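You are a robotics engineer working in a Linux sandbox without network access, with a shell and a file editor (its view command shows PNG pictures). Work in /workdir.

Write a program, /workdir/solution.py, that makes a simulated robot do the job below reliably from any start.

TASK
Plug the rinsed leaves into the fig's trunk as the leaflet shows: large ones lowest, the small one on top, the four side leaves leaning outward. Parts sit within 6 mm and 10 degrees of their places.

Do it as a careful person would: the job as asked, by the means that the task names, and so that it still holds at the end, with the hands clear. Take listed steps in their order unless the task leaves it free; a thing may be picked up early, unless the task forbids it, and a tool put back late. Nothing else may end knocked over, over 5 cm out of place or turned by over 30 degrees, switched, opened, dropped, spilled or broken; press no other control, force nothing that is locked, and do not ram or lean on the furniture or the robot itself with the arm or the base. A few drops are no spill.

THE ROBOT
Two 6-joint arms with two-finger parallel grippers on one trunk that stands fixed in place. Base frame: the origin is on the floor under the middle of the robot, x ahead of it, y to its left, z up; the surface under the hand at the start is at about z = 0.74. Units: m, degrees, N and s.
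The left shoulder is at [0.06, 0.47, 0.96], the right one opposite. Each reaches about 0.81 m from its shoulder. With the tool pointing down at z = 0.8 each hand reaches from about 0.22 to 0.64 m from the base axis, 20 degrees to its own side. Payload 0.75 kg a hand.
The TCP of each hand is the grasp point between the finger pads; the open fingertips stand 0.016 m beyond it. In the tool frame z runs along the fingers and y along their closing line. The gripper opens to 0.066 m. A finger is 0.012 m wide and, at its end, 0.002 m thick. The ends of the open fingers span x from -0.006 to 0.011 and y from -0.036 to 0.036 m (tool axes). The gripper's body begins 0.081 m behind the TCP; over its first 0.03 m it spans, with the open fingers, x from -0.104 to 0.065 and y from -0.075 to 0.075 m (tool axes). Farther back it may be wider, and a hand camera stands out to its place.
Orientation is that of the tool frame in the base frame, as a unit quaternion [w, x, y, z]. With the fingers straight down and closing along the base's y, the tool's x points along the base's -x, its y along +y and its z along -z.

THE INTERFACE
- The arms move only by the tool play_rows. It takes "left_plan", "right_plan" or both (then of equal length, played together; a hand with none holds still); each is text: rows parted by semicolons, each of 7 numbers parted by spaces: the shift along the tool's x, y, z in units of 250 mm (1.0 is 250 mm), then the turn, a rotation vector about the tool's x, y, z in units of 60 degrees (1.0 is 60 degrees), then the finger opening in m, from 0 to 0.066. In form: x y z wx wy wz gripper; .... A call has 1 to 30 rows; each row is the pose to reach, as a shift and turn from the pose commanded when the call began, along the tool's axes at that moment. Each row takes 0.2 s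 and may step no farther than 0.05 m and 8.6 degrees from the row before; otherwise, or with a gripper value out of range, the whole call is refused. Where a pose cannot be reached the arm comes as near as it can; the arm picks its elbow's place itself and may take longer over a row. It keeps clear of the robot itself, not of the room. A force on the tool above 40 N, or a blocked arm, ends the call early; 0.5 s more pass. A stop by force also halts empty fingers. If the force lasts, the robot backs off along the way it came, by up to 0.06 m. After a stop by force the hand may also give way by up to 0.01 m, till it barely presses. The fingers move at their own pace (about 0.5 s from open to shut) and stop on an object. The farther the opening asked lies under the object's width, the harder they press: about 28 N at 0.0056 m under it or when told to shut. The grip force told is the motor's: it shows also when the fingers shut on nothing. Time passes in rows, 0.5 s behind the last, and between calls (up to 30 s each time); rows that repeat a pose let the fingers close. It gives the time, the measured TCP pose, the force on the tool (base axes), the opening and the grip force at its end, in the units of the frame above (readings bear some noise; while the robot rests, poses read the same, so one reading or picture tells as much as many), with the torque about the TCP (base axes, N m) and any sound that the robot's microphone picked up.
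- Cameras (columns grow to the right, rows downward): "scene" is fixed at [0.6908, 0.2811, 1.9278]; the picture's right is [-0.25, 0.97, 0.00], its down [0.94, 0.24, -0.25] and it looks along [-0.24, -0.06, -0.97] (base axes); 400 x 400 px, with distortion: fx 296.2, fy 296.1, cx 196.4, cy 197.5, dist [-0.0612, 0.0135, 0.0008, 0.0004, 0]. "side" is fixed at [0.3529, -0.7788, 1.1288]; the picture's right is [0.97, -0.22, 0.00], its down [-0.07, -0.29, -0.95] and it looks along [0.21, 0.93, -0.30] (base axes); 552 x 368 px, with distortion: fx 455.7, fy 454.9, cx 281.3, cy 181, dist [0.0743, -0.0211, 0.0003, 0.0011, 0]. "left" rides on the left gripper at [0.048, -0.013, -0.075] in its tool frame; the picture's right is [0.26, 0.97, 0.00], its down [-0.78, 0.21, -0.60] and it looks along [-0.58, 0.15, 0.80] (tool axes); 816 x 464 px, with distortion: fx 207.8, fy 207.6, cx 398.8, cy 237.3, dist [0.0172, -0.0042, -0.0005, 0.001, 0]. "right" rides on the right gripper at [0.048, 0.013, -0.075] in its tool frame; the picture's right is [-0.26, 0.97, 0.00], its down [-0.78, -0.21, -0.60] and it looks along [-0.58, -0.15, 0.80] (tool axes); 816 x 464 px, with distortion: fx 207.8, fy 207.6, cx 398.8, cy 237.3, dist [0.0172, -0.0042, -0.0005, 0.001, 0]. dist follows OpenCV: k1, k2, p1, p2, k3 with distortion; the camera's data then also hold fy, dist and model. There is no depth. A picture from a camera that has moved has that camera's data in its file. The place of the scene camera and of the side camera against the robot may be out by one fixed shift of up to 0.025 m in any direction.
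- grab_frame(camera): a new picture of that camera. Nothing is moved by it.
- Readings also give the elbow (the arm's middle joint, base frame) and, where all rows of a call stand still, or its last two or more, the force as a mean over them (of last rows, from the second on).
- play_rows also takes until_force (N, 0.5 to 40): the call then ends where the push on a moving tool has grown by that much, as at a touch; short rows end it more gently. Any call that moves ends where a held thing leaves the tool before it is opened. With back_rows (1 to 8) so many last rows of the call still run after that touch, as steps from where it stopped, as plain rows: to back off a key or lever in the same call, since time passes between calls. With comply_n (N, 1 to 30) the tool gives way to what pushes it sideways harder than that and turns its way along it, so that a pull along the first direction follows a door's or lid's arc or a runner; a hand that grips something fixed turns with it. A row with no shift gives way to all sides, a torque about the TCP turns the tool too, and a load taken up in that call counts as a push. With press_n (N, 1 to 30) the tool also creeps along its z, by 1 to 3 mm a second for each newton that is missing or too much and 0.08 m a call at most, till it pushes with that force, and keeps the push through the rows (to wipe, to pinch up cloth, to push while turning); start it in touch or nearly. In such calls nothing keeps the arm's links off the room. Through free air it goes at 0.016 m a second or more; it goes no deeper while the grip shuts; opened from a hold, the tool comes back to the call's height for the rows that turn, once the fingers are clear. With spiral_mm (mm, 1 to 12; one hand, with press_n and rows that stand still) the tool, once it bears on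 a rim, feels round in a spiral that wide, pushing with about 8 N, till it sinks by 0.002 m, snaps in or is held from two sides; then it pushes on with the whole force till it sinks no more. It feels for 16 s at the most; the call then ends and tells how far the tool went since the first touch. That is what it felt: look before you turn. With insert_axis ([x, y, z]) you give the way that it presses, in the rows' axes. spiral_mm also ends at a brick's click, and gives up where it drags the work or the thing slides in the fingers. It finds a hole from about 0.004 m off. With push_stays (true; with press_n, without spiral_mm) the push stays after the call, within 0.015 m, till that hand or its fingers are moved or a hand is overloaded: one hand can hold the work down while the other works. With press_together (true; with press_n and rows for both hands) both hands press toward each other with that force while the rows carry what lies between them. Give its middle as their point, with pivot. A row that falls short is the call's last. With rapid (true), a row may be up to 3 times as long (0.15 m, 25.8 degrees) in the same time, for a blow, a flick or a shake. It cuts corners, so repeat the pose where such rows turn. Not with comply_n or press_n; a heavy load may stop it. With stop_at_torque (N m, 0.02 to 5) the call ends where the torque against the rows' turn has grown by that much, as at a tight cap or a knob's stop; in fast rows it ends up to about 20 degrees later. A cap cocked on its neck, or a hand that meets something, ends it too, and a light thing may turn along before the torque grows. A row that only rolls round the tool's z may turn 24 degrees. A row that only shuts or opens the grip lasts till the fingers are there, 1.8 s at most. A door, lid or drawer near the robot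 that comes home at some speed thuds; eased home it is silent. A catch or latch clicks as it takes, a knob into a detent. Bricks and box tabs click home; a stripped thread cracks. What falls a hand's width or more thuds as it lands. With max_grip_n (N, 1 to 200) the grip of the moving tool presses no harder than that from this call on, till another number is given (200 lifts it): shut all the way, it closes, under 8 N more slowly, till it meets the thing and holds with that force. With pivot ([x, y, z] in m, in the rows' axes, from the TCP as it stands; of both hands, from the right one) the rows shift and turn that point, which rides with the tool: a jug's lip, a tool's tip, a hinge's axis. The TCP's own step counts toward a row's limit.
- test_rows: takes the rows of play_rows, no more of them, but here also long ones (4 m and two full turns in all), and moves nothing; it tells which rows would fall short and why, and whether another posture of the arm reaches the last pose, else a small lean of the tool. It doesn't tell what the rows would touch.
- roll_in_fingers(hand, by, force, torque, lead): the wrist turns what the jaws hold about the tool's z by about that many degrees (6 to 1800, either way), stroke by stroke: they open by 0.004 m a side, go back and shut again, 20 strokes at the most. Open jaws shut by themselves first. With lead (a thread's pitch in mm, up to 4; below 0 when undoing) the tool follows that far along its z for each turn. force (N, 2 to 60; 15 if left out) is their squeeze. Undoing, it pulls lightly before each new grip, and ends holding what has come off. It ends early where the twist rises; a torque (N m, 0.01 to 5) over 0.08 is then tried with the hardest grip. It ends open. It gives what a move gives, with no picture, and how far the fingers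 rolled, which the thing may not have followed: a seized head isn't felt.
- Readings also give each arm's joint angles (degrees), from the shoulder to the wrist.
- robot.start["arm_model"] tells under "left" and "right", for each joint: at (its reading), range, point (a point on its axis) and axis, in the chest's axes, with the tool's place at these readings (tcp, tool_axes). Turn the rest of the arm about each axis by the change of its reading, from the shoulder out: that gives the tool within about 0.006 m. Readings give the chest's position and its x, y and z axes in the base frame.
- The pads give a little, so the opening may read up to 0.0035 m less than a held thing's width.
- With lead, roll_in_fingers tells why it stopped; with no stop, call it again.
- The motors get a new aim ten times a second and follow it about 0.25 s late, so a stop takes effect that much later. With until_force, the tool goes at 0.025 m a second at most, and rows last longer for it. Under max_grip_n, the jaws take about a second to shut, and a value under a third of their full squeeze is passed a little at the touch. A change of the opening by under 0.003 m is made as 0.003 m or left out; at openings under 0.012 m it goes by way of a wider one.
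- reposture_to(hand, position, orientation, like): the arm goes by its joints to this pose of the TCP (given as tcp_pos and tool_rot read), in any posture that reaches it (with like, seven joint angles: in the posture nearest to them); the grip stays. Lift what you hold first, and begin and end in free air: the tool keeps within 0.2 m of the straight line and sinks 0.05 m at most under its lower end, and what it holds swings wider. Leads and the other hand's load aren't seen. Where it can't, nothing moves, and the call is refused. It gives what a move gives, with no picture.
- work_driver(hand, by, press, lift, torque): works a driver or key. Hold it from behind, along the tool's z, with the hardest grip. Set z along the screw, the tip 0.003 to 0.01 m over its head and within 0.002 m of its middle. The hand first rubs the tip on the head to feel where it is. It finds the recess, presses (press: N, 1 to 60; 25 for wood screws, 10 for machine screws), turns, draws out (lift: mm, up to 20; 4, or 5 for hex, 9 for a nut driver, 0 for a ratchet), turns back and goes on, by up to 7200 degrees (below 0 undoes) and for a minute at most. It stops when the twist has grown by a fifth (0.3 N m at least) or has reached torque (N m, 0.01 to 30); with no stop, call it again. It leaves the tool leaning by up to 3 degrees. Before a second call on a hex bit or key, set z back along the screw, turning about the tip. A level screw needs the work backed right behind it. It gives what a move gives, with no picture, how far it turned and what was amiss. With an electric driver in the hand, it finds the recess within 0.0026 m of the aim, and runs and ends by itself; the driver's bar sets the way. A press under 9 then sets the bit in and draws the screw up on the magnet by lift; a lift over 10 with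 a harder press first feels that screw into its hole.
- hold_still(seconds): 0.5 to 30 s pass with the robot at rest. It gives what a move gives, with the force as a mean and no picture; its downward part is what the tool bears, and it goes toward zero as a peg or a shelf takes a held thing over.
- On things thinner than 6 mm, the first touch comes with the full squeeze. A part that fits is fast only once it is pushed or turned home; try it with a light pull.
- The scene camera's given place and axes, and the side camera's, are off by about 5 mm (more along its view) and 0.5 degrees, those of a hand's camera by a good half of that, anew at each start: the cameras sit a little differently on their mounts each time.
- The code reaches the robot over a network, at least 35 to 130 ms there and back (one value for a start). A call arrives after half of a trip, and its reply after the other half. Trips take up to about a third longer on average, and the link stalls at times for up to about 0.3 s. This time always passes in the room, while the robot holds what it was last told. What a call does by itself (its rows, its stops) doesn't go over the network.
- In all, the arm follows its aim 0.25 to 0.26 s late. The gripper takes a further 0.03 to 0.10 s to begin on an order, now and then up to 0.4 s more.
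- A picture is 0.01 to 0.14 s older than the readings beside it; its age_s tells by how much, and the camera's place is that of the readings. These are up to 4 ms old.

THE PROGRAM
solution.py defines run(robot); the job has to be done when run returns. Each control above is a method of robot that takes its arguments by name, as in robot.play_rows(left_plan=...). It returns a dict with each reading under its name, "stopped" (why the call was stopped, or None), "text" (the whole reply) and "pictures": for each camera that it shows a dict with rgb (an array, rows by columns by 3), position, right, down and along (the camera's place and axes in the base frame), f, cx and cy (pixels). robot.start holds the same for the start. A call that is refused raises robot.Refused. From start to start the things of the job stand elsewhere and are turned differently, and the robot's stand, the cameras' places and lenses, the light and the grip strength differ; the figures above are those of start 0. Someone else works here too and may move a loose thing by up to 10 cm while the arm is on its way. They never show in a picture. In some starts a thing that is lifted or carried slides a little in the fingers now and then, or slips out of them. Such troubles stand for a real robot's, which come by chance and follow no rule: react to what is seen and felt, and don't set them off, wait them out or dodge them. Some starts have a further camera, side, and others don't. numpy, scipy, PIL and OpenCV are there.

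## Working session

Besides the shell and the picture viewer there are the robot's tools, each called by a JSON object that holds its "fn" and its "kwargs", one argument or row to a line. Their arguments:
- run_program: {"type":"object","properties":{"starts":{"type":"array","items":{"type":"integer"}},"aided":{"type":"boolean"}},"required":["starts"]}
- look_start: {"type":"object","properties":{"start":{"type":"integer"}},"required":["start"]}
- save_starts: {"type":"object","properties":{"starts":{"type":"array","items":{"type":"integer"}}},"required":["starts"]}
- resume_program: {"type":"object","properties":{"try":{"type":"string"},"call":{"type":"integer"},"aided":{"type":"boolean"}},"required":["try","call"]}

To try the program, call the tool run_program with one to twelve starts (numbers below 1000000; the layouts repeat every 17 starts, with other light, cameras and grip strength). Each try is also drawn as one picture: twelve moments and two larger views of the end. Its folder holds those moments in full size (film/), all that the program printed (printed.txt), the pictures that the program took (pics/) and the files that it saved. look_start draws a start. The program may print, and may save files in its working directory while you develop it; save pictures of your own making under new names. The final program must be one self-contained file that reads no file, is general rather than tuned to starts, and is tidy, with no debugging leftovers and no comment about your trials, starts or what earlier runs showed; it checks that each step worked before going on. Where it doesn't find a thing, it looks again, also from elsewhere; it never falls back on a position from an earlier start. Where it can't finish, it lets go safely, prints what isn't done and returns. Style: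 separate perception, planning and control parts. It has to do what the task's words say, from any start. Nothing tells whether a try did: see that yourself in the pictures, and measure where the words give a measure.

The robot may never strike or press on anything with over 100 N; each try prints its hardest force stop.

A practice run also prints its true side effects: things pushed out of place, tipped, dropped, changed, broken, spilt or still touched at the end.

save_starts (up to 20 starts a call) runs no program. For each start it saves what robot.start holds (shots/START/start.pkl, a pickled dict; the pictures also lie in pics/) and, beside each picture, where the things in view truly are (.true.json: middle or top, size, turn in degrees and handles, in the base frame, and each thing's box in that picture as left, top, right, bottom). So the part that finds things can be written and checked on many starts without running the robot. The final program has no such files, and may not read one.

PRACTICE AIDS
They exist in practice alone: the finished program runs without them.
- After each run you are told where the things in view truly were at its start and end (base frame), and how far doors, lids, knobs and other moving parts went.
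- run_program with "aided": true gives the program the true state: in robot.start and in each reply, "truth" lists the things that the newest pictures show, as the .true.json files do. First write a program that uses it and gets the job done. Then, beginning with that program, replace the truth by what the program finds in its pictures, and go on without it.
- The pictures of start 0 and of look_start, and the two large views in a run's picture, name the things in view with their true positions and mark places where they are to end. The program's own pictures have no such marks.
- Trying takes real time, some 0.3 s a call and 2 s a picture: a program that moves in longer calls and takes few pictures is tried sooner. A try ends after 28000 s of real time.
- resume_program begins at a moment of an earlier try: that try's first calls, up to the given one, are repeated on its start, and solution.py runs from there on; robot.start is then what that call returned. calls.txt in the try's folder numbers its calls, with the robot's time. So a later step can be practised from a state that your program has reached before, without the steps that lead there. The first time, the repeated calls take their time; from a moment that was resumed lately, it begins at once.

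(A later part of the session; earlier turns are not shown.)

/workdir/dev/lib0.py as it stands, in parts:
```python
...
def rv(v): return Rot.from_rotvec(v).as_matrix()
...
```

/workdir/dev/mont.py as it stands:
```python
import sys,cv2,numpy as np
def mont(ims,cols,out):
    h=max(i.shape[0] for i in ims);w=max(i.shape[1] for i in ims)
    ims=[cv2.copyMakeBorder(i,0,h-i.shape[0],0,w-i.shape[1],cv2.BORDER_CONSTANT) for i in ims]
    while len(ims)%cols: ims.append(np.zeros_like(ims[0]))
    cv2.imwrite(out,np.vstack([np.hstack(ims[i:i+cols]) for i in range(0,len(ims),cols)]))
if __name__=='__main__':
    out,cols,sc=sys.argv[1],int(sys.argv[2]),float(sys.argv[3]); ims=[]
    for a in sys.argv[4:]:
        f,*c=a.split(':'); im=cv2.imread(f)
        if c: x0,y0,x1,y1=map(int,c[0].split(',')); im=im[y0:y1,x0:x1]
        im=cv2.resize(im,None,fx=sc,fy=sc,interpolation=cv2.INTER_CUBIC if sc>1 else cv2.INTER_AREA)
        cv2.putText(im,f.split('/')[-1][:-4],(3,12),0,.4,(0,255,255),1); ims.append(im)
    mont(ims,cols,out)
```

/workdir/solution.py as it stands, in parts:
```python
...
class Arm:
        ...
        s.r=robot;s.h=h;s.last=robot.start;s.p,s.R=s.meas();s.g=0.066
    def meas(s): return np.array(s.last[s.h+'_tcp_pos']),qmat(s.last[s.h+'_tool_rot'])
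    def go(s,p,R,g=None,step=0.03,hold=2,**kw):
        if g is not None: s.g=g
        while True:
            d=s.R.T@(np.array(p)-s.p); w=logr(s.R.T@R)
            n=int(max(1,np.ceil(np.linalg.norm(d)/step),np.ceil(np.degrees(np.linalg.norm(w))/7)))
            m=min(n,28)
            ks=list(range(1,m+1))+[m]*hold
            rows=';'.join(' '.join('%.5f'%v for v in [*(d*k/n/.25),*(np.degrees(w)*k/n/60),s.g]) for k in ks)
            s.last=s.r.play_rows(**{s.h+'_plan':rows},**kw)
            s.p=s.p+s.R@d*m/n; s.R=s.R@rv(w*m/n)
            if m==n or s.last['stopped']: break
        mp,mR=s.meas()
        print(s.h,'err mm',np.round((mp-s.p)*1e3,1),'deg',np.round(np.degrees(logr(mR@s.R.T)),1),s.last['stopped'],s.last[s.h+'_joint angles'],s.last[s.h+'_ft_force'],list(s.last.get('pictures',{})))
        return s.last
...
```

View /workdir/tmp/a.png

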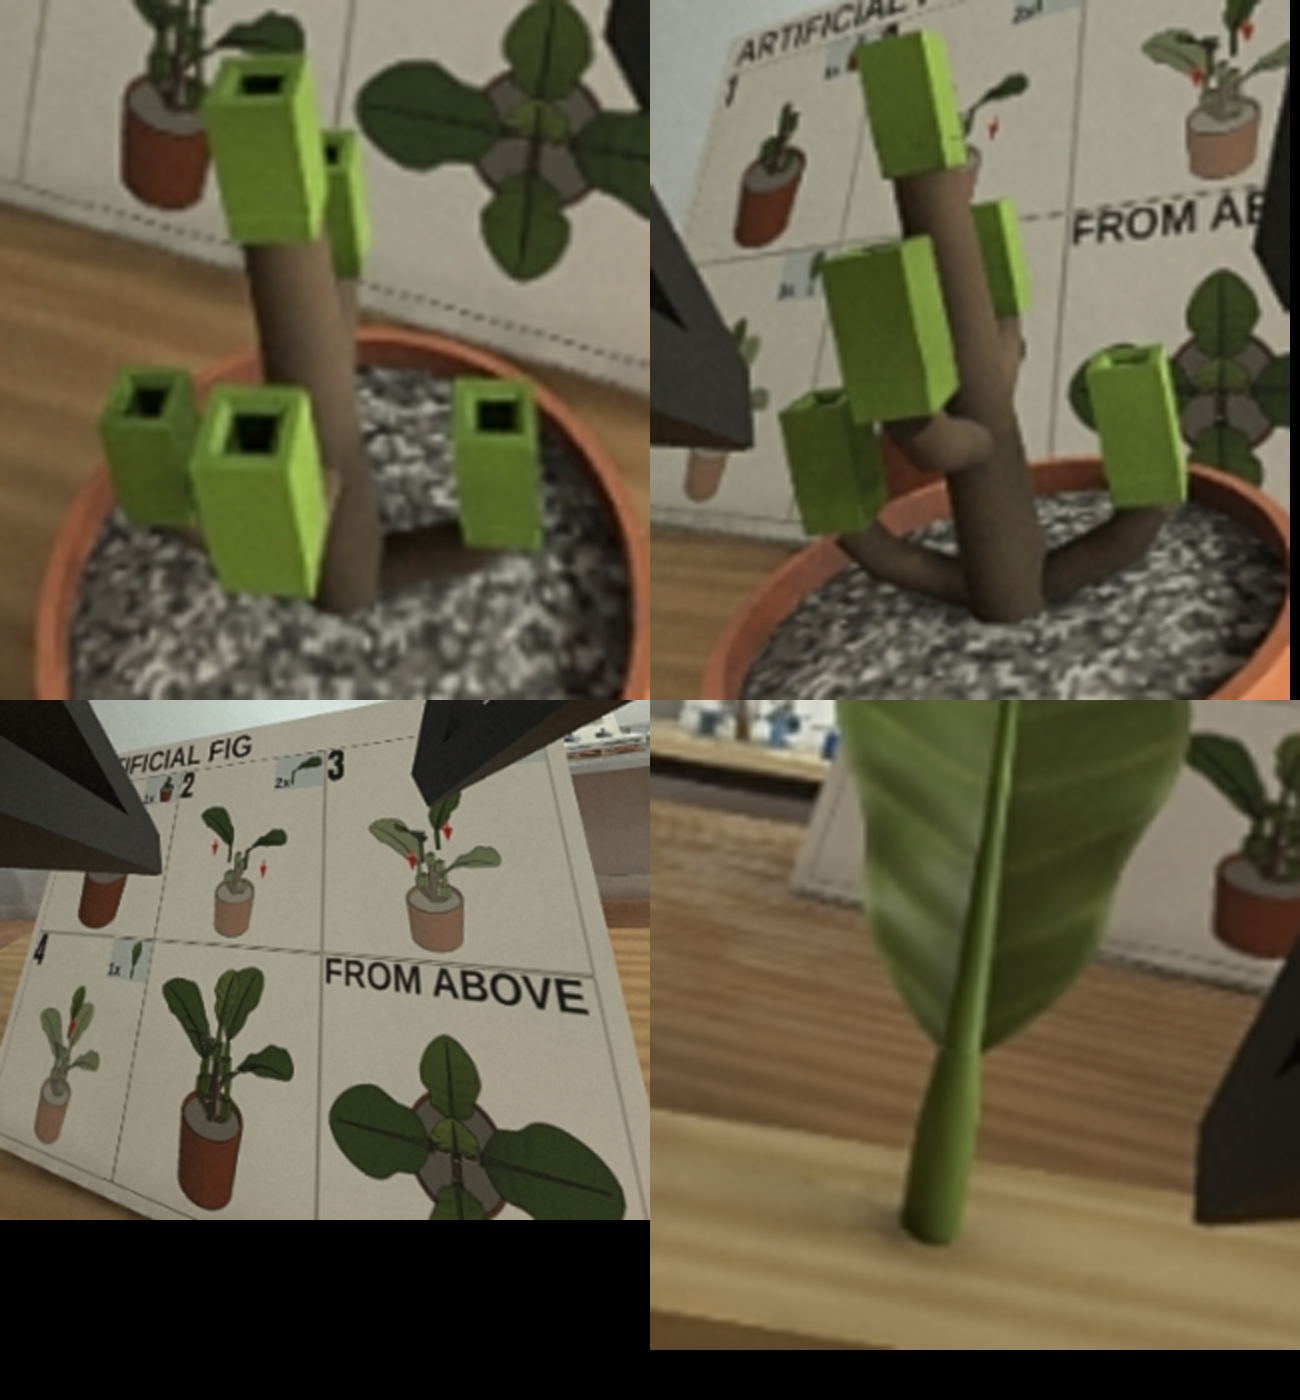

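View /workdir/runs/003_start2/film.png

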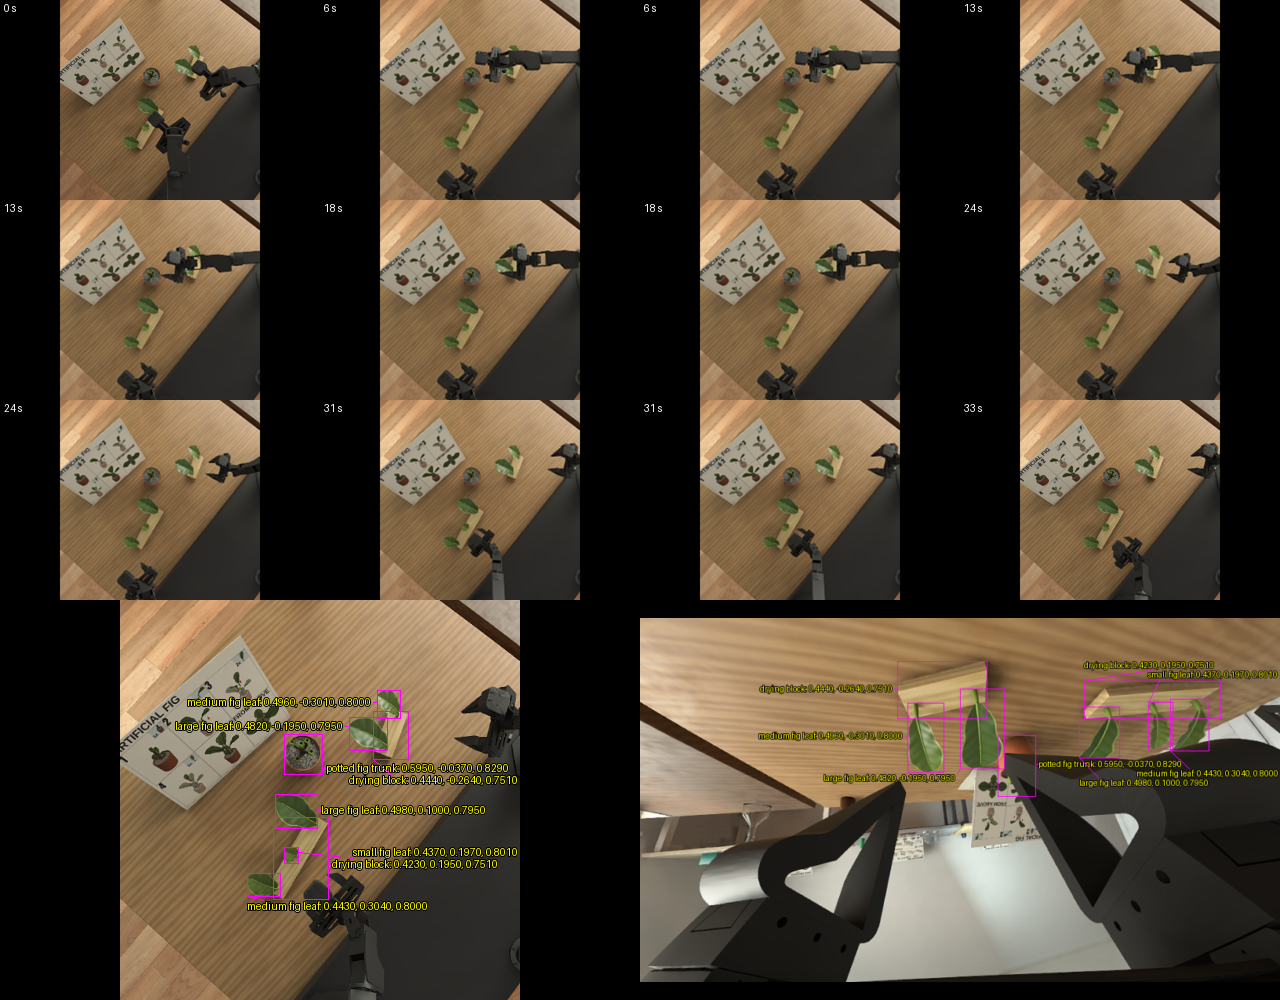

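```bash
cd /workdir; cat > dev/cam.py <<'E'
import numpy as np,json,cv2
from lib0 import *
def loadpic(path):
    d=json.load(open(path[:-4]+'.json')); d['rgb']=cv2.imread(path)[...,::-1].copy(); return d
class Cam:
    def __init__(s,d):
        s.rgb=d['rgb']; R=np.c_[d['right'],d['down'],d['along']]; u,_,vt=np.linalg.svd(R); s.R=u@vt; s.p=np.array(d['position'],float)
        s.f=np.array([d['f'],d.get('fy',d['f'])]); s.c=np.array([d['cx'],d['cy']]); s.k=np.array(d.get('dist',np.zeros(5)))
    def pix(s,X):
        x=X[...,0]/X[...,2];y=X[...,1]/X[...,2];r=x*x+y*y;k1,k2,p1,p2,k3=s.k
        g=1+r*(k1+r*(k2+r*k3))
        return np.stack([x*g+2*p1*x*y+p2*(r+2*x*x),y*g+p1*(r+2*y*y)+2*p2*x*y],-1)*s.f+s.c
    def proj(s,X): return s.pix((np.asarray(X)-s.p)@s.R)
E
cat > dev/fit0.py <<'E'
from cam import *
from scipy.optimize import least_squares
np.set_printoptions(precision=4,suppress=True)
P='../runs/003_start2/pics/'
def un(pt,x,y,w,h,s,ox=0,oy=0): return np.array([x+w-(pt[0]-ox+.5)/s-.5,y+h-(pt[1]-oy+.5)/s-.5])
# frame: x away from the robot, y left. corner=(socket,sx,sy,top)
A=[(('T',1,1,1),(220,55)),(('T',1,-1,1),(305,55)),(('T',-1,1,1),(203,105)),(('T',-1,-1,1),(293,101)),(('T',-1,1,0),(229,241)),(('T',-1,-1,0),(308,242)),
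(('N',1,1,1),(208,387)),(('N',1,-1,1),(308,387)),(('N',-1,1,1),(190,461)),(('N',-1,-1,1),(295,463)),(('N',-1,1,0),(222,593)),(('N',-1,-1,0),(313,597)),
(('L',1,1,1),(120,369)),(('L',1,-1,1),(192,370)),(('L',-1,1,1),(99,424)),(('L',-1,1,0),(124,522)),
(('R',1,1,1),(455,380)),(('R',1,-1,1),(532,380)),(('R',-1,1,1),(456,438)),(('R',-1,-1,1),(538,438)),(('R',-1,1,0),(463,547)),(('R',-1,-1,0),(540,549)),(('F',1,-1,1),(356,131)),(('F',-1,-1,0),(358,278))]
B=[(('T',-1,1,1),(858,40)),(('T',-1,-1,1),(922,31)),(('T',-1,1,0),(880,177)),(('T',-1,-1,0),(946,171)),(('T',1,-1,0),(965,165)),
(('N',-1,1,1),(822,257)),(('N',-1,-1,1),(901,246)),(('N',1,-1,1),(931,236)),(('N',-1,1,0),(855,422)),(('N',-1,-1,0),(933,415)),(('N',1,-1,0),(958,386)),
(('L',-1,1,1),(778,411)),(('L',-1,1,0),(803,534)),(('L',-1,-1,0),(869,531)),(('R',-1,1,1),(1087,365)),(('R',-1,-1,1),(1159,362)),(('R',1,-1,1),(1162,344)),(('R',-1,1,0),(1110,506)),(('R',-1,-1,0),(1184,504)),(('F',1,-1,1),(1010,199)),(('F',-1,-1,0),(1019,314))]
obs=[(Cam(loadpic(P+'009_right.png')),[(k,un(p,330,90,130,140,5)) for k,p in A]),(Cam(loadpic(P+'013_right.png')),[(k,un(p,330,110,160,175,4,650)) for k,p in B])]
Rp=rv([0,0,np.radians(13)]);pp=np.array([.595,-.037,.74])
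def res(x):
    hw,L,rl,zl,rm,zm,rf,zf=x[:8]; S={'T':(0,0,.178),'L':(0,rl,zl),'R':(0,-rl,zl),'N':(-rm,0,zm),'F':(rf,0,zf)}; out=[]
    for i,(c,o) in enumerate(obs):
        d=x[8+6*i:14+6*i]
        for (k,sx,sy,t),u in o:
            X=pp+Rp@(np.array(S[k])+[sx*hw,sy*hw,(t-1)*L]); Xc=(X-c.p-d[:3])@(rv(d[3:])@c.R)
            out+=list(c.pix(Xc)-u)
        out+=list(d[:3]/.02)
    out+=[(rm-rf)*1e3,(zm-zf)*1e3]
    return np.array(out)
r=least_squares(res,[.006,.02,.03,.12,.025,.15,.025,.15]+[0]*12)
print(r.x[:8]*1e3,r.x[8:].reshape(2,6)*[1e3,1e3,1e3,57.3,57.3,57.3],np.std(r.fun))
E
cd dev; python3 fit0.py
```

```text
[  5.8051  22.793   27.6836 118.801   27.6517 146.2169  27.6526 146.3638] [[ 0.4295 -1.4424  0.586  -0.3364  0.3096  0.3137]
 [ 1.8371 -1.8175  0.0959 -1.0168 -0.0948  0.0008]] 0.5122555225515916
```

```bash
cd /workdir; cat > dev/lib1.py <<'E'
import numpy as np, pickle, cv2
from scipy.spatial.transform import Rotation as Rot
np.set_printoptions(precision=4,suppress=True,linewidth=200)
def qmat(q): return Rot.from_quat([q[1],q[2],q[3],q[0]]).as_matrix()
def matq(R):
    q=Rot.from_matrix(R).as_quat(); return [float(q[3]),float(q[0]),float(q[1]),float(q[2])]
def rv(v): return cv2.Rodrigues(np.asarray(v,float))[0]
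def logr(R): return Rot.from_matrix(R).as_rotvec()
def unit(v): v=np.asarray(v,float); return v/np.linalg.norm(v)
def rz(a): return rv([0,0,np.radians(a)])
def tool(az,pitch,roll=0):
    a,p=np.radians([az,pitch])
    z=np.array([np.cos(a)*np.cos(p),np.sin(a)*np.cos(p),-np.sin(p)]); y=np.array([-np.sin(a),np.cos(a),0])
    return np.c_[np.cross(y,z),y,z]@rv([0,0,np.radians(roll)])
def ry(a): return rv([0,a,0])
def rx(a): return rv([a,0,0])
R0=np.array([[0,0,1.],[0,1,0],[-1,0,0]])
LO=np.radians([-175,-104,2,-175,-105,-175]);HI=np.radians([175,70,178,175,126,175])
UP=np.array([.0596,0,.3]);L1=np.linalg.norm(UP);A1=np.arctan2(.0596,.3);L2=.3;L3=.1997
class Kin:
    def __init__(s,h):
        s.sg=-1 if h=='left' else 1; s.sh=np.array([.06,-.47*s.sg,.96])
    def fk(s,q,full=False):
        R=rv([0,0,s.sg*q[0]])@ry(q[1]); e=s.sh+R@UP; R=R@ry(q[2]-np.pi/2); w=e+R[:,0]*L2
        R=R@rx(s.sg*q[3])@ry(q[4])@rx(s.sg*q[5]); p=w+R[:,0]*L3
        return (p,R@R0,e,w) if full else (p,R@R0)
    def ik(s,p,R):
        w=np.array(p)-R[:,2]*L3-s.sh; a=np.arctan2(w[1],w[0]); r=np.hypot(w[0],w[1]); d=np.linalg.norm(w)
        c=(d*d-L1*L1-L2*L2)/(2*L1*L2)
        if abs(c)>=1: return []
        b=np.arccos(c); q2=np.arctan2(r,w[2])-np.arctan2(L2*np.sin(b),L1+L2*c)-A1; q3=b+A1
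        M=(rv([0,0,a])@ry(q2+q3-np.pi/2)).T@R@R0.T; out=[]
        for f in (1,-1):
            q5=f*np.arccos(np.clip(M[0,0],-1,1)); q4=np.arctan2(f*M[1,0],-f*M[2,0]); q6=np.arctan2(f*M[0,1],f*M[0,2])
            q=np.array([s.sg*a,q2,q3,s.sg*q4,q5,s.sg*q6])
            if np.all(q>LO) and np.all(q<HI): out.append(q)
        return out
class Arm:
    def __init__(s,robot,h):
        s.r=robot;s.h=h;s.last=robot.start;s.p,s.R=s.meas();s.g=0.066;s.k=Kin(h)
    def meas(s): return np.array(s.last[s.h+'_tcp_pos']),qmat(s.last[s.h+'_tool_rot'])
    def q(s): return np.radians(np.delete(s.last[s.h+'_joint angles'],2))
    def rep(s):
        mp,mR=s.meas()
        print(s.h,'t',s.last['t'],mp,'err mm',np.round((mp-s.p)*1e3,1),'deg',np.round(np.degrees(logr(mR@s.R.T)),1),s.last['stopped'],s.last[s.h+'_joint angles'],s.last[s.h+'_ft_force'],s.last[s.h+'_width'],s.last[s.h+'_grip_force'])
        ex=[l for l in s.last['text'].split('\n') if not l.startswith(('left','right','chest','t:'))]
        if ex: print('   ',ex)
    def jump(s,p,R):
        qs=s.k.ik(p,R); q=min(qs,key=lambda q:np.abs(q-s.q()).sum()); print('q',np.degrees(q).round(1))
        s.last=s.r.reposture_to(hand=s.h,position=[float(v) for v in p],orientation=matq(R),like=[float(v) for v in np.insert(np.degrees(q),2,0)])
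        s.p=np.array(p,float);s.R=R; s.rep()
    def go(s,p=None,R=None,g=None,step=0.03,hold=2,**kw):
        if g is not None: s.g=g
        if p is None: p=s.p
        if R is None: R=s.R
        while True:
            d=s.R.T@(np.array(p)-s.p); w=logr(s.R.T@R)
            n=int(max(1,np.ceil(np.linalg.norm(d)/step),np.ceil(np.degrees(np.linalg.norm(w))/6)))
            m=min(n,30-hold)
            ks=list(range(1,m+1))+[m]*hold
            rows=';'.join(' '.join('%.5f'%v for v in [*(d*k/n/.25),*(np.degrees(w)*k/n/60),s.g]) for k in ks)
            s.last=s.r.play_rows(**{s.h+'_plan':rows},**kw)
            s.p=s.p+s.R@d*m/n; s.R=s.R@rv(w*m/n)
            if m==n or s.last['stopped']: break
        s.rep()
        return s.last
LOG=[]
def shot(a,cam=None):
    r=a.r.grab_frame(camera=cam or a.h); LOG.append(dict(read={k:v for k,v in a.last.items() if k!='pictures'},pic=r['pictures'],truth=r.get('truth'))); pickle.dump(LOG,open('log.pkl','wb'))
    return r
def tr(r,name):
    print('    ',[(t['name'][:5],t['centre'],t['yaw'],t['tilt']) for t in r.get('truth',[]) if name in t['name']])
E
cd dev; python3 - <<'E'
from lib1 import *
import pickle
for s in (0,1):
  d=pickle.load(open(f'/workdir/shots/{s}/start.pkl','rb'))
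  for h in ('left','right'):
    k=Kin(h); q=np.radians(np.delete(d[h+'_joint angles'],2)); p,R=k.fk(q); print(p-d[h+'_tcp_pos'],np.degrees(logr(R.T@qmat(d[h+'_tool_rot']))),np.degrees(k.ik(p,R)))
k=Kin('right')
for az,pi in [(19,30),(19,40),(0,40),(-11,35)]:
    print(az,pi,np.degrees(k.ik([.42,-.216,.782],tool(az,pi))).round())
k=Kin('left')
for az,pi in [(9,30),(9,40),(-70,20)]:
    print(az,pi,np.degrees(k.ik([.43,.09,.782],tool(az,pi))).round())
E
cd ..; cat dev/lib1.py > solution.py; cat >> solution.py <<'E'
def run(robot):
    R=Arm(robot,'right');L=Arm(robot,'left')
    L.go([0.35,0.35,1.0],tool(0,60))
    T=tool(19,30); stem=np.array([.427,-.214,.776]); g=stem-T[:,2]*.008; back=rz(19)@[-1,0,0]
    R.go([.33,-.25,1.0],tool(19,70))
    R.jump(g+back*.06+[0,0,.1],T)
    R.go(g+back*.05+[0,0,.02],T,g=.03); shot(R)
    R.go(g+back*.025,T); shot(R)
    R.go(g,T,step=.01); tr(shot(R),'large')
    R.go(g=0,hold=5); tr(shot(R),'large')
    for i in range(4): R.go(R.p+[0,0,.008],step=.004); tr(shot(R),'large')
    R.go([.45,-.03,1.0],T); tr(shot(R),'large')
    for az in (-90,-120,-50):
        TL=tool(az,25); L.jump(np.array([.47,-.03,1.0])-rz(az)@[.08,0,0],TL); shot(L)
E
```

```text
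[ 0.0001  0.0001 -0.0001] [ 0.0658 -0.0524 -0.0133] [[-39.5   2.3  96.4   0.   83.  -39.4]]
[-0.0002  0.0002  0.0006] [ 0.075  -0.0558  0.0715] [[ 50.1   6.9  70.3  -0.  103.6  49.8]]
[ 0.      0.0007 -0.0004] [ 0.1474 -0.1277 -0.0568] [[51.6 15.1 83.4  0.1 82.5 51.3]]
[ 0.0001  0.0001 -0.0003] [-0.0803 -0.1821 -0.0284] [[ 50.3   8.2  70.8   0.  102.   50.1]]
19 30 [[  45.   34.  134. -150.   50.  173.]
 [  45.   34.  134.   30.  -50.   -7.]]
19 40 [[  43.   29.  132. -145.   33.  165.]
 [  43.   29.  132.   35.  -33.  -15.]]
0 40 [[  51.   31.  125. -107.   38.  150.]
 [  51.   31.  125.   73.  -38.  -30.]]
-11 35 [[ 55.  36. 120. -95.  49. 150.]
 [ 55.  36. 120.  85. -49. -30.]]
9 30 [[ 64.  48.  92. -82.  57. 134.]
 [ 64.  48.  92.  98. -57. -46.]]
9 40 [[ 62.  45.  92. -71.  50. 123.]
 [ 62.  45.  92. 109. -50. -57.]]
-70 20 [[  34.   45.  113.  136.   53. -164.]
 [  34.   45.  113.  -44.  -53.   16.]]
```

{"fn": "run_program", "kwargs": {
  "starts": [2],
  "aided": true
}}

```text
start 2: the program crashed; ended at 26 s after 23 calls; force stops 0; side effects: none; picture: runs/004_start2/film.png
truly, at the start (base frame, m): potted fig trunk middle [0.595, -0.037, 0.829], turned -77.0 degrees; medium fig leaf middle [0.443, 0.304, 0.8], turned 9.0 degrees; small fig leaf middle [0.437, 0.197, 0.801], turned 9.0 degrees; large fig leaf middle [0.498, 0.1, 0.795], turned 9.0 degrees; large fig leaf middle [0.482, -0.195, 0.795], turned 19.0 degrees; medium fig leaf middle [0.496, -0.301, 0.8], turned 19.0 degrees; drying block middle [0.423, 0.195, 0.751], turned -81.0 degrees; drying block middle [0.444, -0.264, 0.751], turned -71.0 degrees
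truly, at the end (base frame, m): potted fig trunk middle [0.595, -0.037, 0.829], turned -77.0 degrees; medium fig leaf middle [0.443, 0.304, 0.8], turned 9.0 degrees; small fig leaf middle [0.437, 0.197, 0.801], turned 9.0 degrees; large fig leaf middle [0.498, 0.1, 0.795], turned 9.0 degrees; large fig leaf middle [0.517, -0.197, 0.795], turned 8.0 degrees; medium fig leaf middle [0.511, -0.304, 0.8], turned 8.0 degrees; drying block middle [0.423, 0.195, 0.751], turned -81.0 degrees; drying block middle [0.467, -0.259, 0.751], turned -82.0 degrees; leaflet middle [0.831, 0.084, 0.873], turned -97.0 degrees
299 0.0
     [('large', [0.498, 0.1, 0.795], 9.0, 2), ('large', [0.516, -0.198, 0.796], 8.0, 3)]
right t 13.9 [ 0.4174 -0.2187  0.7765] err mm [-3.  -2.4 -3.5] deg [-0.3  0.8  0. ] None [45.1, 34.5, 0.0, 134.5, 29.8, -49.4, -6.5] [-2.0, -1.0, 2.8] 0.0 25.1
     [('large', [0.498, 0.1, 0.795], 9.0, 2), ('large', [0.517, -0.197, 0.795], 8.0, 3)]
right t 15.5 [ 0.4173 -0.2194  0.777 ] err mm [ -3.1  -3.1 -11. ] deg [-0.9  1.2 -0. ] None [45.0, 34.1, 0.0, 134.5, 30.3, -48.4, -7.4] [2.1, 1.6, -6.0] 0.0 25.6
     [('large', [0.498, 0.1, 0.795], 9.0, 2), ('large', [0.517, -0.197, 0.795], 8.0, 3)]
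right t 17.2 [ 0.4183 -0.2188  0.7852] err mm [ -2.1  -2.5 -10.8] deg [-0.9  1.2 -0.1] None [45.0, 32.3, 0.0, 134.7, 31.0, -47.2, -8.3] [2.7, 1.7, -6.3] 0.0 25.5
     [('large', [0.498, 0.1, 0.795], 9.0, 2), ('large', [0.517, -0.197, 0.795], 8.0, 3)]
right t 18.8 [ 0.4179 -0.2186  0.7927] err mm [ -2.5  -2.3 -11.3] deg [-0.9  1.1  0.1] None [45.0, 30.7, 0.0, 135.1, 31.5, -46.2, -9.2] [1.9, 2.7, -5.8] 0.0 25.6
     [('large', [0.498, 0.1, 0.795], 9.0, 2), ('large', [0.517, -0.197, 0.795], 8.0, 3)]
right t 20.5 [ 0.4174 -0.2192  0.8011] err mm [ -3.   -2.9 -10.9] deg [-0.7  1.1  0.1] None [45.0, 28.9, 0.0, 135.7, 32.1, -45.1, -10.0] [2.2, 2.3, -6.7] 0.0 25.4
     [('large', [0.498, 0.1, 0.795], 9.0, 2), ('large', [0.517, -0.197, 0.795], 8.0, 3)]
right t 23.4 [ 0.4464 -0.0346  0.9894] err mm [ -3.6  -4.6 -10.6] deg [-0.7  0.8 -0. ] None [59.5, 22.1, 0.0, 92.2, 110.0, -36.6, -90.9] [-3.2, -6.2, -0.2] 0.0 25.4
     [('large', [0.498, 0.1, 0.795], 9.0, 2), ('large', [0.517, -0.197, 0.795], 8.0, 3)]
q [  30.2   28.5   83.1 -106.   -54.5   80.4]
left t 26.2 [0.4673 0.0505 0.9904] err mm [-2.7  0.5 -9.6] deg [0.7 0.6 0.3] None [30.4, 28.7, 0.0, 84.3, -105.9, -53.9, 79.9] [-6.4, 3.1, 0.1] 0.0659 0.1
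Traceback (most recent call last):
  File "solution.py", line 86, in run
    TL=tool(az,25); L.jump(np.array([.47,-.03,1.0])-rz(az)@[.08,0,0],TL); shot(L)
                    ~~~~~~^^^^^^^^^^^^^^^^^^^^^^^^^^^^^^^^^^^^^^^^^^^^^^
  File "solution.py", line 49, in jump
    qs=s.k.ik(p,R); q=min(qs,key=lambda q:np.abs(q-s.q()).sum()); print('q',np.degrees(q).round(1))
                      ~~~^^^^^^^^^^^^^^^^^^^^^^^^^^^^^^^^^^^^^^^
ValueError: min() iterable argument is empty
```

```bash
cd /workdir; head -22 runs/004_start2/printed.txt | cut -c1-220; P=runs/004_start2/pics; ls $P/*.png; python3 dev/mont.py tmp/a.png 2 0.8 $(ls $P/*_right.png | sed -n '2,5p') 
```

```text
left t 2.6 [0.3485 0.3488 0.9965] err mm [-1.5 -1.2 -3.5] deg [-0.3  0.6  0.3] None [32.5, -22.7, 0.0, 130.0, -20.3, 49.1, 42.9] [3.9, -3.1, 1.7] 0.0659 0.1
right t 4.6 [ 0.3271 -0.2483  0.999 ] err mm [-2.9  1.7 -1. ] deg [ 0.   0.4 -0.3] None [44.4, -12.0, 0.0, 117.2, -9.7, 57.3, 29.6] [3.1, 3.9, 1.7] 0.0659 0.0
q [ 51.8   7.2 147.2  46.8 -40.  -21.4]
right t 7.2 [ 0.3636 -0.2355  0.8783] err mm [-0.1  0.3 -1.7] deg [0.1 0.4 0.1] None [51.5, 7.3, 0.0, 147.1, 46.2, -39.4, -21.0] [0.6, 0.9, 3.6] 0.0659 0.0
right t 8.8 [ 0.3698 -0.2336  0.7949] err mm [-3.4 -1.1 -5.1] deg [-0.7  0.7  0.2] None [50.8, 28.5, 0.0, 144.2, 34.5, -53.1, -5.3] [-2.2, -1.2, 4.1] 0.0299 0.1
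right t 10.2 [ 0.3955 -0.2264  0.7802] err mm [-1.3 -2.   0.2] deg [-0.3  0.1  0.1] None [47.4, 33.3, 0.0, 139.0, 31.0, -53.1, -4.9] [-4.5, -3.5, 10.0] 0.0302 0.5
right t 11.9 [ 0.4165 -0.2185  0.7775] err mm [-3.9 -2.2 -2.5] deg [-0.3  0.5  0. ] None [45.2, 34.5, 0.0, 134.7, 29.8, -49.9, -6.4] [-2.9, -2.1, 4.2] 0.0299 0.0
     [('large', [0.498, 0.1, 0.795], 9.0, 2), ('large', [0.516, -0.198, 0.796], 8.0, 3)]
right t 13.9 [ 0.4174 -0.2187  0.7765] err mm [-3.  -2.4 -3.5] deg [-0.3  0.8  0. ] None [45.1, 34.5, 0.0, 134.5, 29.8, -49.4, -6.5] [-2.0, -1.0, 2.8] 0.0 25.1
     [('large', [0.498, 0.1, 0.795], 9.0, 2), ('large', [0.517, -0.197, 0.795], 8.0, 3)]
right t 15.5 [ 0.4173 -0.2194  0.777 ] err mm [ -3.1  -3.1 -11. ] deg [-0.9  1.2 -0. ] None [45.0, 34.1, 0.0, 134.5, 30.3, -48.4, -7.4] [2.1, 1.6, -6.0] 0.0 25.6
     [('large', [0.498, 0.1, 0.795], 9.0, 2), ('large', [0.517, -0.197, 0.795], 8.0, 3)]
right t 17.2 [ 0.4183 -0.2188  0.7852] err mm [ -2.1  -2.5 -10.8] deg [-0.9  1.2 -0.1] None [45.0, 32.3, 0.0, 134.7, 31.0, -47.2, -8.3] [2.7, 1.7, -6.3] 0.0 25.5
     [('large', [0.498, 0.1, 0.795], 9.0, 2), ('large', [0.517, -0.197, 0.795], 8.0, 3)]
right t 18.8 [ 0.4179 -0.2186  0.7927] err mm [ -2.5  -2.3 -11.3] deg [-0.9  1.1  0.1] None [45.0, 30.7, 0.0, 135.1, 31.5, -46.2, -9.2] [1.9, 2.7, -5.8] 0.0 25.6
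     [('large', [0.498, 0.1, 0.795], 9.0, 2), ('large', [0.517, -0.197, 0.795], 8.0, 3)]
right t 20.5 [ 0.4174 -0.2192  0.8011] err mm [ -3.   -2.9 -10.9] deg [-0.7  1.1  0.1] None [45.0, 28.9, 0.0, 135.7, 32.1, -45.1, -10.0] [2.2, 2.3, -6.7] 0.0 25.4
     [('large', [0.498, 0.1, 0.795], 9.0, 2), ('large', [0.517, -0.197, 0.795], 8.0, 3)]
right t 23.4 [ 0.4464 -0.0346  0.9894] err mm [ -3.6  -4.6 -10.6] deg [-0.7  0.8 -0. ] None [59.5, 22.1, 0.0, 92.2, 110.0, -36.6, -90.9] [-3.2, -6.2, -0.2] 0.0 25.4
     [('large', [0.498, 0.1, 0.795], 9.0, 2), ('large', [0.517, -0.197, 0.795], 8.0, 3)]
q [  30.2   28.5   83.1 -106.   -54.5   80.4]
left t 26.2 [0.4673 0.0505 0.9904] err mm [-2.7  0.5 -9.6] deg [0.7 0.6 0.3] None [30.4, 28.7, 0.0, 84.3, -105.9, -53.9, 79.9] [-6.4, 3.1, 0.1] 0.0659 0.1
runs/004_start2/pics/000_left.png
runs/004_start2/pics/000_right.png
runs/004_start2/pics/000_scene.png
runs/004_start2/pics/000_side.png
runs/004_start2/pics/006_right.png
runs/004_start2/pics/008_right.png
runs/004_start2/pics/010_right.png
runs/004_start2/pics/013_right.png
runs/004_start2/pics/015_right.png
runs/004_start2/pics/017_right.png
runs/004_start2/pics/019_right.png
runs/004_start2/pics/022_right.png
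runs/004_start2/pics/024_right.png
runs/004_start2/pics/027_left.png
```

View /workdir/tmp/a.png

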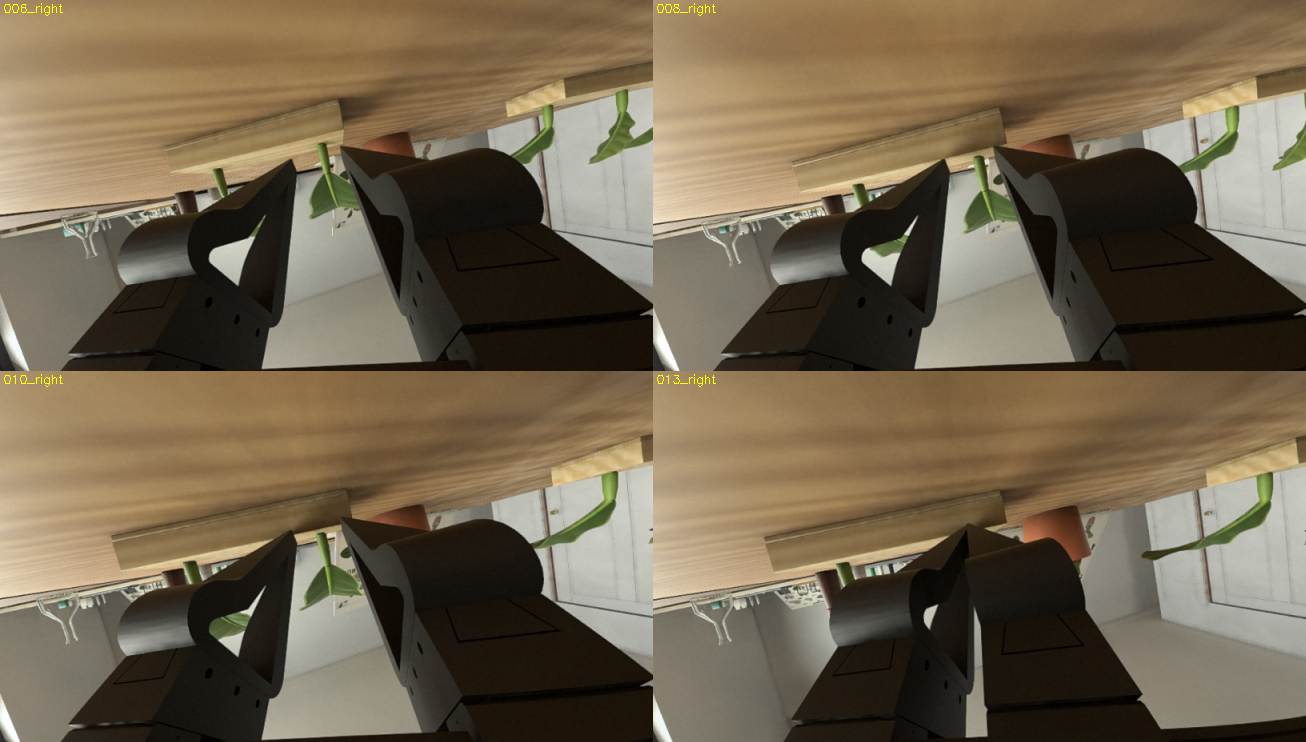

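```bash
cd /workdir; python3 - <<'E'
import cv2,numpy as np,sys
sys.path.insert(0,'dev'); from mont import mont
from cam import *
def box(c,yaw,L,W,z0,z1):
    R=rv([0,0,np.radians(yaw)]); return [np.array([c[0],c[1],0])+R@[a*L/2,b*W/2,z] for a in(-1,1) for b in (-1,1) for z in (z0,z1)]
ims=[]
for f,crop in (('runs/004_start2/pics/006_right.png',(180,100,816,290)),('runs/003_start2/pics/037_left.png',(100,50,736,260))):
    c=Cam(loadpic(f)); s=2; im=cv2.resize(c.rgb[...,::-1],None,fx=s,fy=s,interpolation=cv2.INTER_CUBIC)
    for B in (box((.444,-.264),-71,.145,.056,.74,.762),box((.423,.195),-81,.25,.056,.74,.762)):
        if min((np.array(B)-c.p)@c.R[:,2])<0.01: continue
        U=(c.proj(B)+.5)*s-.5
        for i in range(8):
            for b in (1,2,4):
                if not i&b: cv2.line(im,tuple(U[i].astype(int)),tuple(U[i|b].astype(int)),(255,0,255),1)
    x0,y0,x1,y1=crop; ims.append(im[y0*s:y1*s,x0*s:x1*s])
mont(ims,1,'tmp/a.png')
E
```

```text
(no output)
```

View /workdir/tmp/a.png

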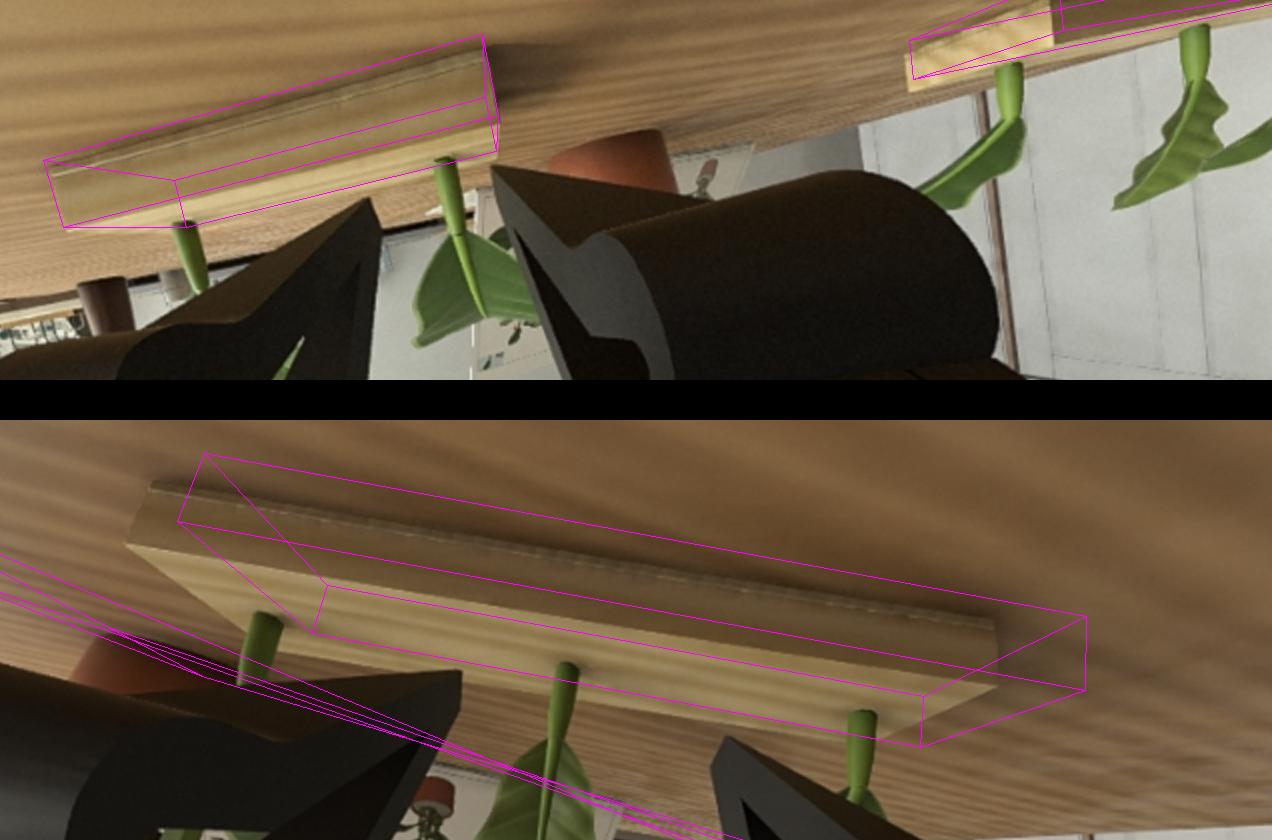

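```bash
cd /workdir; cat >> dev/lib1.py <<'E'
def settle(a,p,R,n=4,tol=.0007):
    for i in range(n):
        mp,mR=a.meas()
        if np.linalg.norm(mp-p)<tol: break
        a.go(a.p+(p-mp),R@mR.T@a.R)
E
cat dev/lib1.py > solution.py; cat >> solution.py <<'E'
def run(robot):
    R=Arm(robot,'right');L=Arm(robot,'left')
    L.go([0.35,0.35,1.0],tool(0,60))
    T=tool(19,35); stem=np.array([.427,-.214,.782]); g=stem-T[:,2]*.008; back=rz(19)@[-1,0,0]
    R.go([.33,-.25,1.0],tool(19,70))
    R.jump(g+back*.06+[0,0,.1],T)
    R.go(g+back*.03+[0,0,.02],T,g=.03); settle(R,g+back*.03+[0,0,.02],T); shot(R)
    R.go(R.p-back*.03-[0,0,.015]); settle(R,g,T); tr(shot(R),'large')
    R.go(g=0,hold=5); tr(shot(R),'large')
    for i in range(4): R.go(R.p+[0,0,.008],step=.004); tr(shot(R),'large')
    R.go([.45,-.03,1.0],T); tr(shot(R),'large')
    for az,pi in ((-90,35),(-50,35),(-20,35)):
        TL=tool(az,pi); L.jump(np.array([.46,-.025,1.01])-rz(az)@[.06,0,0],TL); shot(L)
E
```

```text
(no output)
```

{"fn": "run_program", "kwargs": {
  "starts": [2],
  "aided": true
}}

```text
start 2: the program crashed; ended at 34 s after 30 calls; force stops 0; side effects: fig large b is still touched; picture: runs/005_start2/film.png
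truly, at the start (base frame, m): potted fig trunk middle [0.595, -0.037, 0.829], turned -77.0 degrees; medium fig leaf middle [0.443, 0.304, 0.8], turned 9.0 degrees; small fig leaf middle [0.437, 0.197, 0.801], turned 9.0 degrees; large fig leaf middle [0.498, 0.1, 0.795], turned 9.0 degrees; large fig leaf middle [0.482, -0.195, 0.795], turned 19.0 degrees; medium fig leaf middle [0.496, -0.301, 0.8], turned 19.0 degrees; drying block middle [0.423, 0.195, 0.751], turned -81.0 degrees; drying block middle [0.444, -0.264, 0.751], turned -71.0 degrees
truly, at the end (base frame, m): potted fig trunk middle [0.595, -0.037, 0.829], turned -77.0 degrees; medium fig leaf middle [0.443, 0.304, 0.8], turned 9.0 degrees; small fig leaf middle [0.437, 0.197, 0.801], turned 9.0 degrees; large fig leaf middle [0.498, 0.1, 0.795], turned 9.0 degrees; large fig leaf middle [0.511, -0.007, 1.006], turned 20.0 degrees; medium fig leaf middle [0.497, -0.301, 0.8], turned 19.0 degrees; drying block middle [0.423, 0.195, 0.751], turned -81.0 degrees; drying block middle [0.445, -0.264, 0.751], turned -71.0 degrees; leaflet middle [0.831, 0.084, 0.873], turned -97.0 degrees
-0.2165  0.7922] err mm [ -2.5  -1.9 -11.2] deg [-1.1  1.1  0.1] None [44.2, 29.0, 0.0, 133.6, 33.4, -39.4, -11.6] [2.7, 3.0, -6.3] 0.0072 32.9
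     [('large', [0.498, 0.1, 0.795], 9.0, 2), ('large', [0.483, -0.196, 0.804], 19.0, 2)]
right t 24.7 [ 0.42   -0.2172  0.8002] err mm [ -2.8  -2.6 -11.2] deg [-1.2  1.  -0.1] None [44.3, 27.2, 0.0, 133.9, 34.7, -38.2, -13.1] [2.9, 1.8, -5.7] 0.0072 33.2
     [('large', [0.498, 0.1, 0.795], 9.0, 2), ('large', [0.483, -0.196, 0.812], 19.0, 2)]
right t 26.5 [ 0.4197 -0.2164  0.8082] err mm [ -3.1  -1.8 -11.2] deg [-1.1  1.   0.1] None [44.3, 25.6, 0.0, 134.2, 35.3, -37.2, -14.1] [3.0, 2.4, -5.9] 0.0072 33.2
     [('large', [0.498, 0.1, 0.795], 9.0, 2), ('large', [0.482, -0.195, 0.82], 19.0, 2)]
right t 28.1 [ 0.4202 -0.216   0.8158] err mm [ -2.6  -1.4 -11.6] deg [-1.2  1.   0.2] None [44.3, 24.0, 0.0, 134.2, 36.4, -35.9, -15.6] [1.6, 2.5, -6.0] 0.0072 32.8
     [('large', [0.498, 0.1, 0.795], 9.0, 2), ('large', [0.483, -0.195, 0.827], 19.0, 2)]
right t 31.0 [ 0.4474 -0.0323  0.9908] err mm [-2.6 -2.3 -9.2] deg [-0.6  0.6 -0.1] None [58.8, 22.7, 0.0, 88.0, 122.1, -38.2, -102.9] [-3.1, -7.1, -1.0] 0.0072 33.4
     [('large', [0.498, 0.1, 0.795], 9.0, 2), ('large', [0.51, -0.007, 1.006], 20.0, 1)]
q [ 34.2  27.8  76.4  56.8  54.1 -82. ]
left t 33.5 [0.4591 0.0381 0.9992] err mm [ -0.9   3.1 -10.8] deg [1.2 1.1 0.3] None [34.0, 28.2, 0.0, 77.2, 56.1, 54.1, -81.6] [-6.6, 4.5, -0.9] 0.0659 0.1
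q [51.6 14.7 96.9 -5.7 13.5  6.5]
Traceback (most recent call last):
  File "solution.py", line 90, in run
    TL=tool(az,pi); L.jump(np.array([.46,-.025,1.01])-rz(az)@[.06,0,0],TL); shot(L)
                    ~~~~~~^^^^^^^^^^^^^^^^^^^^^^^^^^^^^^^^^^^^^^^^^^^^^^^^
  File "solution.py", line 50, in jump
    s.last=s.r.reposture_to(hand=s.h,position=[float(v) for v in p],orientation=matq(R),like=[float(v) for v in np.insert(np.degrees(q),2,0)])
           ~~~~~~~~~~~~~~~~^^^^^^^^^^^^^^^^^^^^^^^^^^^^^^^^^^^^^^^^^^^^^^^^^^^^^^^^^^^^^^^^^^^^^^^^^^^^^^^^^^^^^^^^^^^^^^^^^^^^^^^^^^^^^^^^^^^
Refused: it found no way there; nothing moved
```

```bash
cd /workdir; head -16 runs/005_start2/printed.txt | cut -c1-220; P=runs/005_start2/pics; ls $P/*.png | xargs -n1 basename | tr '\n' ' '; python3 dev/mont.py tmp/a.png 3 2 $(ls $P/*_right.png | sed -n '3,4p;7,9p' | sed 's/$/:280,90,530,330/') $(ls $P/*_left.png | tail -1):280,90,530,330
```

```text
left t 2.6 [0.3483 0.3492 0.9961] err mm [-1.7 -0.8 -3.9] deg [-0.4  0.2  0.1] None [32.3, -23.0, 0.0, 130.5, -20.3, 48.5, 42.9] [3.9, -2.8, 1.7] 0.0659 0.1
right t 4.6 [ 0.3267 -0.2486  0.9997] err mm [-3.3  1.4 -0.3] deg [-0.1  0.5 -0.1] None [44.4, -12.0, 0.0, 117.1, -9.7, 57.7, 29.5] [4.1, 3.6, 0.9] 0.0659 0.1
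q [ 50.5   3.3 144.9  55.7 -31.2 -32.1]
right t 7.0 [ 0.3635 -0.2352  0.8852] err mm [-0.6  0.5 -1.4] deg [0.2 0.5 0.4] None [50.2, 3.3, 0.0, 145.0, 54.7, -30.5, -31.4] [0.4, 0.9, 3.1] 0.0659 0.0
right t 8.6 [ 0.3886 -0.2265  0.8016] err mm [-3.8 -0.6 -5. ] deg [-0.7  1.   0.2] None [47.4, 24.5, 0.0, 139.8, 36.3, -40.5, -11.9] [-1.0, -1.6, 2.6] 0.0299 0.0
right t 9.8 [ 0.3918 -0.228   0.8035] err mm [-4.5 -2.7 -8.1] deg [-0.9  1.4 -0.1] None [46.9, 24.5, 0.0, 139.7, 35.8, -41.1, -11.4] [-1.1, 0.2, -0.1] 0.0299 0.0
right t 10.9 [ 0.3937 -0.2265  0.8058] err mm [-3.2 -3.3 -8.9] deg [-0.9  1.   0.2] None [46.6, 24.5, 0.0, 139.7, 34.6, -41.6, -11.1] [0.1, 0.4, -1.5] 0.0299 0.1
right t 12.1 [ 0.3926 -0.2278  0.8044] err mm [ -3.1  -5.2 -11.1] deg [-1.2  1.2 -0.1] None [46.9, 24.5, 0.0, 139.6, 36.1, -41.2, -11.7] [0.4, 0.0, -4.1] 0.0299 0.0
right t 13.3 [ 0.3926 -0.2265  0.8061] err mm [ -2.9  -5.8 -11.5] deg [-1.3  1.4 -0. ] None [46.9, 24.1, 0.0, 139.6, 35.8, -40.9, -11.6] [-0.3, 0.3, -4.8] 0.0299 0.1
right t 14.7 [ 0.4199 -0.2134  0.7986] err mm [-4.  -2.5 -4. ] deg [-0.6  0.8  0. ] None [44.6, 28.1, 0.0, 133.7, 33.2, -39.7, -11.4] [-3.4, -4.2, 3.6] 0.0299 0.2
right t 15.9 [ 0.4218 -0.2166  0.7851] err mm [-3.  -2.9 -5.5] deg [-0.6  0.8 -0.3] None [44.2, 30.7, 0.0, 133.0, 32.9, -40.7, -10.9] [-1.8, -2.6, 3.6] 0.0299 0.0
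right t 17.0 [ 0.4215 -0.2154  0.7852] err mm [-2.3 -2.2 -6.9] deg [-0.8  0.6 -0.1] None [44.2, 30.7, 0.0, 133.0, 32.4, -40.6, -10.9] [0.6, -0.9, -0.6] 0.0299 0.0
right t 18.2 [ 0.4211 -0.2155  0.7847] err mm [-2.  -1.6 -8.8] deg [-1.1  0.7  0.2] None [44.2, 30.7, 0.0, 133.0, 32.4, -40.5, -10.9] [1.8, 1.3, -4.3] 0.0299 0.1
right t 19.4 [ 0.4197 -0.217   0.7847] err mm [ -3.1  -2.4 -10.7] deg [-1.3  1.   0.1] None [44.2, 30.5, 0.0, 133.4, 32.5, -40.4, -10.6] [1.7, 2.0, -5.5] 0.0299 0.0
     [('large', [0.498, 0.1, 0.795], 9.0, 2), ('large', [0.482, -0.195, 0.795], 19.0, 2)]
right t 21.4 [ 0.4194 -0.217   0.785 ] err mm [ -3.4  -2.4 -10.4] deg [-1.2  1.   0.2] None [44.2, 30.4, 0.0, 133.5, 32.5, -40.4, -10.6] [2.4, 3.1, -0.3] 0.0072 33.1
000_left.png 000_right.png 000_scene.png 000_side.png 011_right.png 018_right.png 020_right.png 022_right.png 025_right.png 027_right.png 029_right.png 032_right.png 034_left.png 
```

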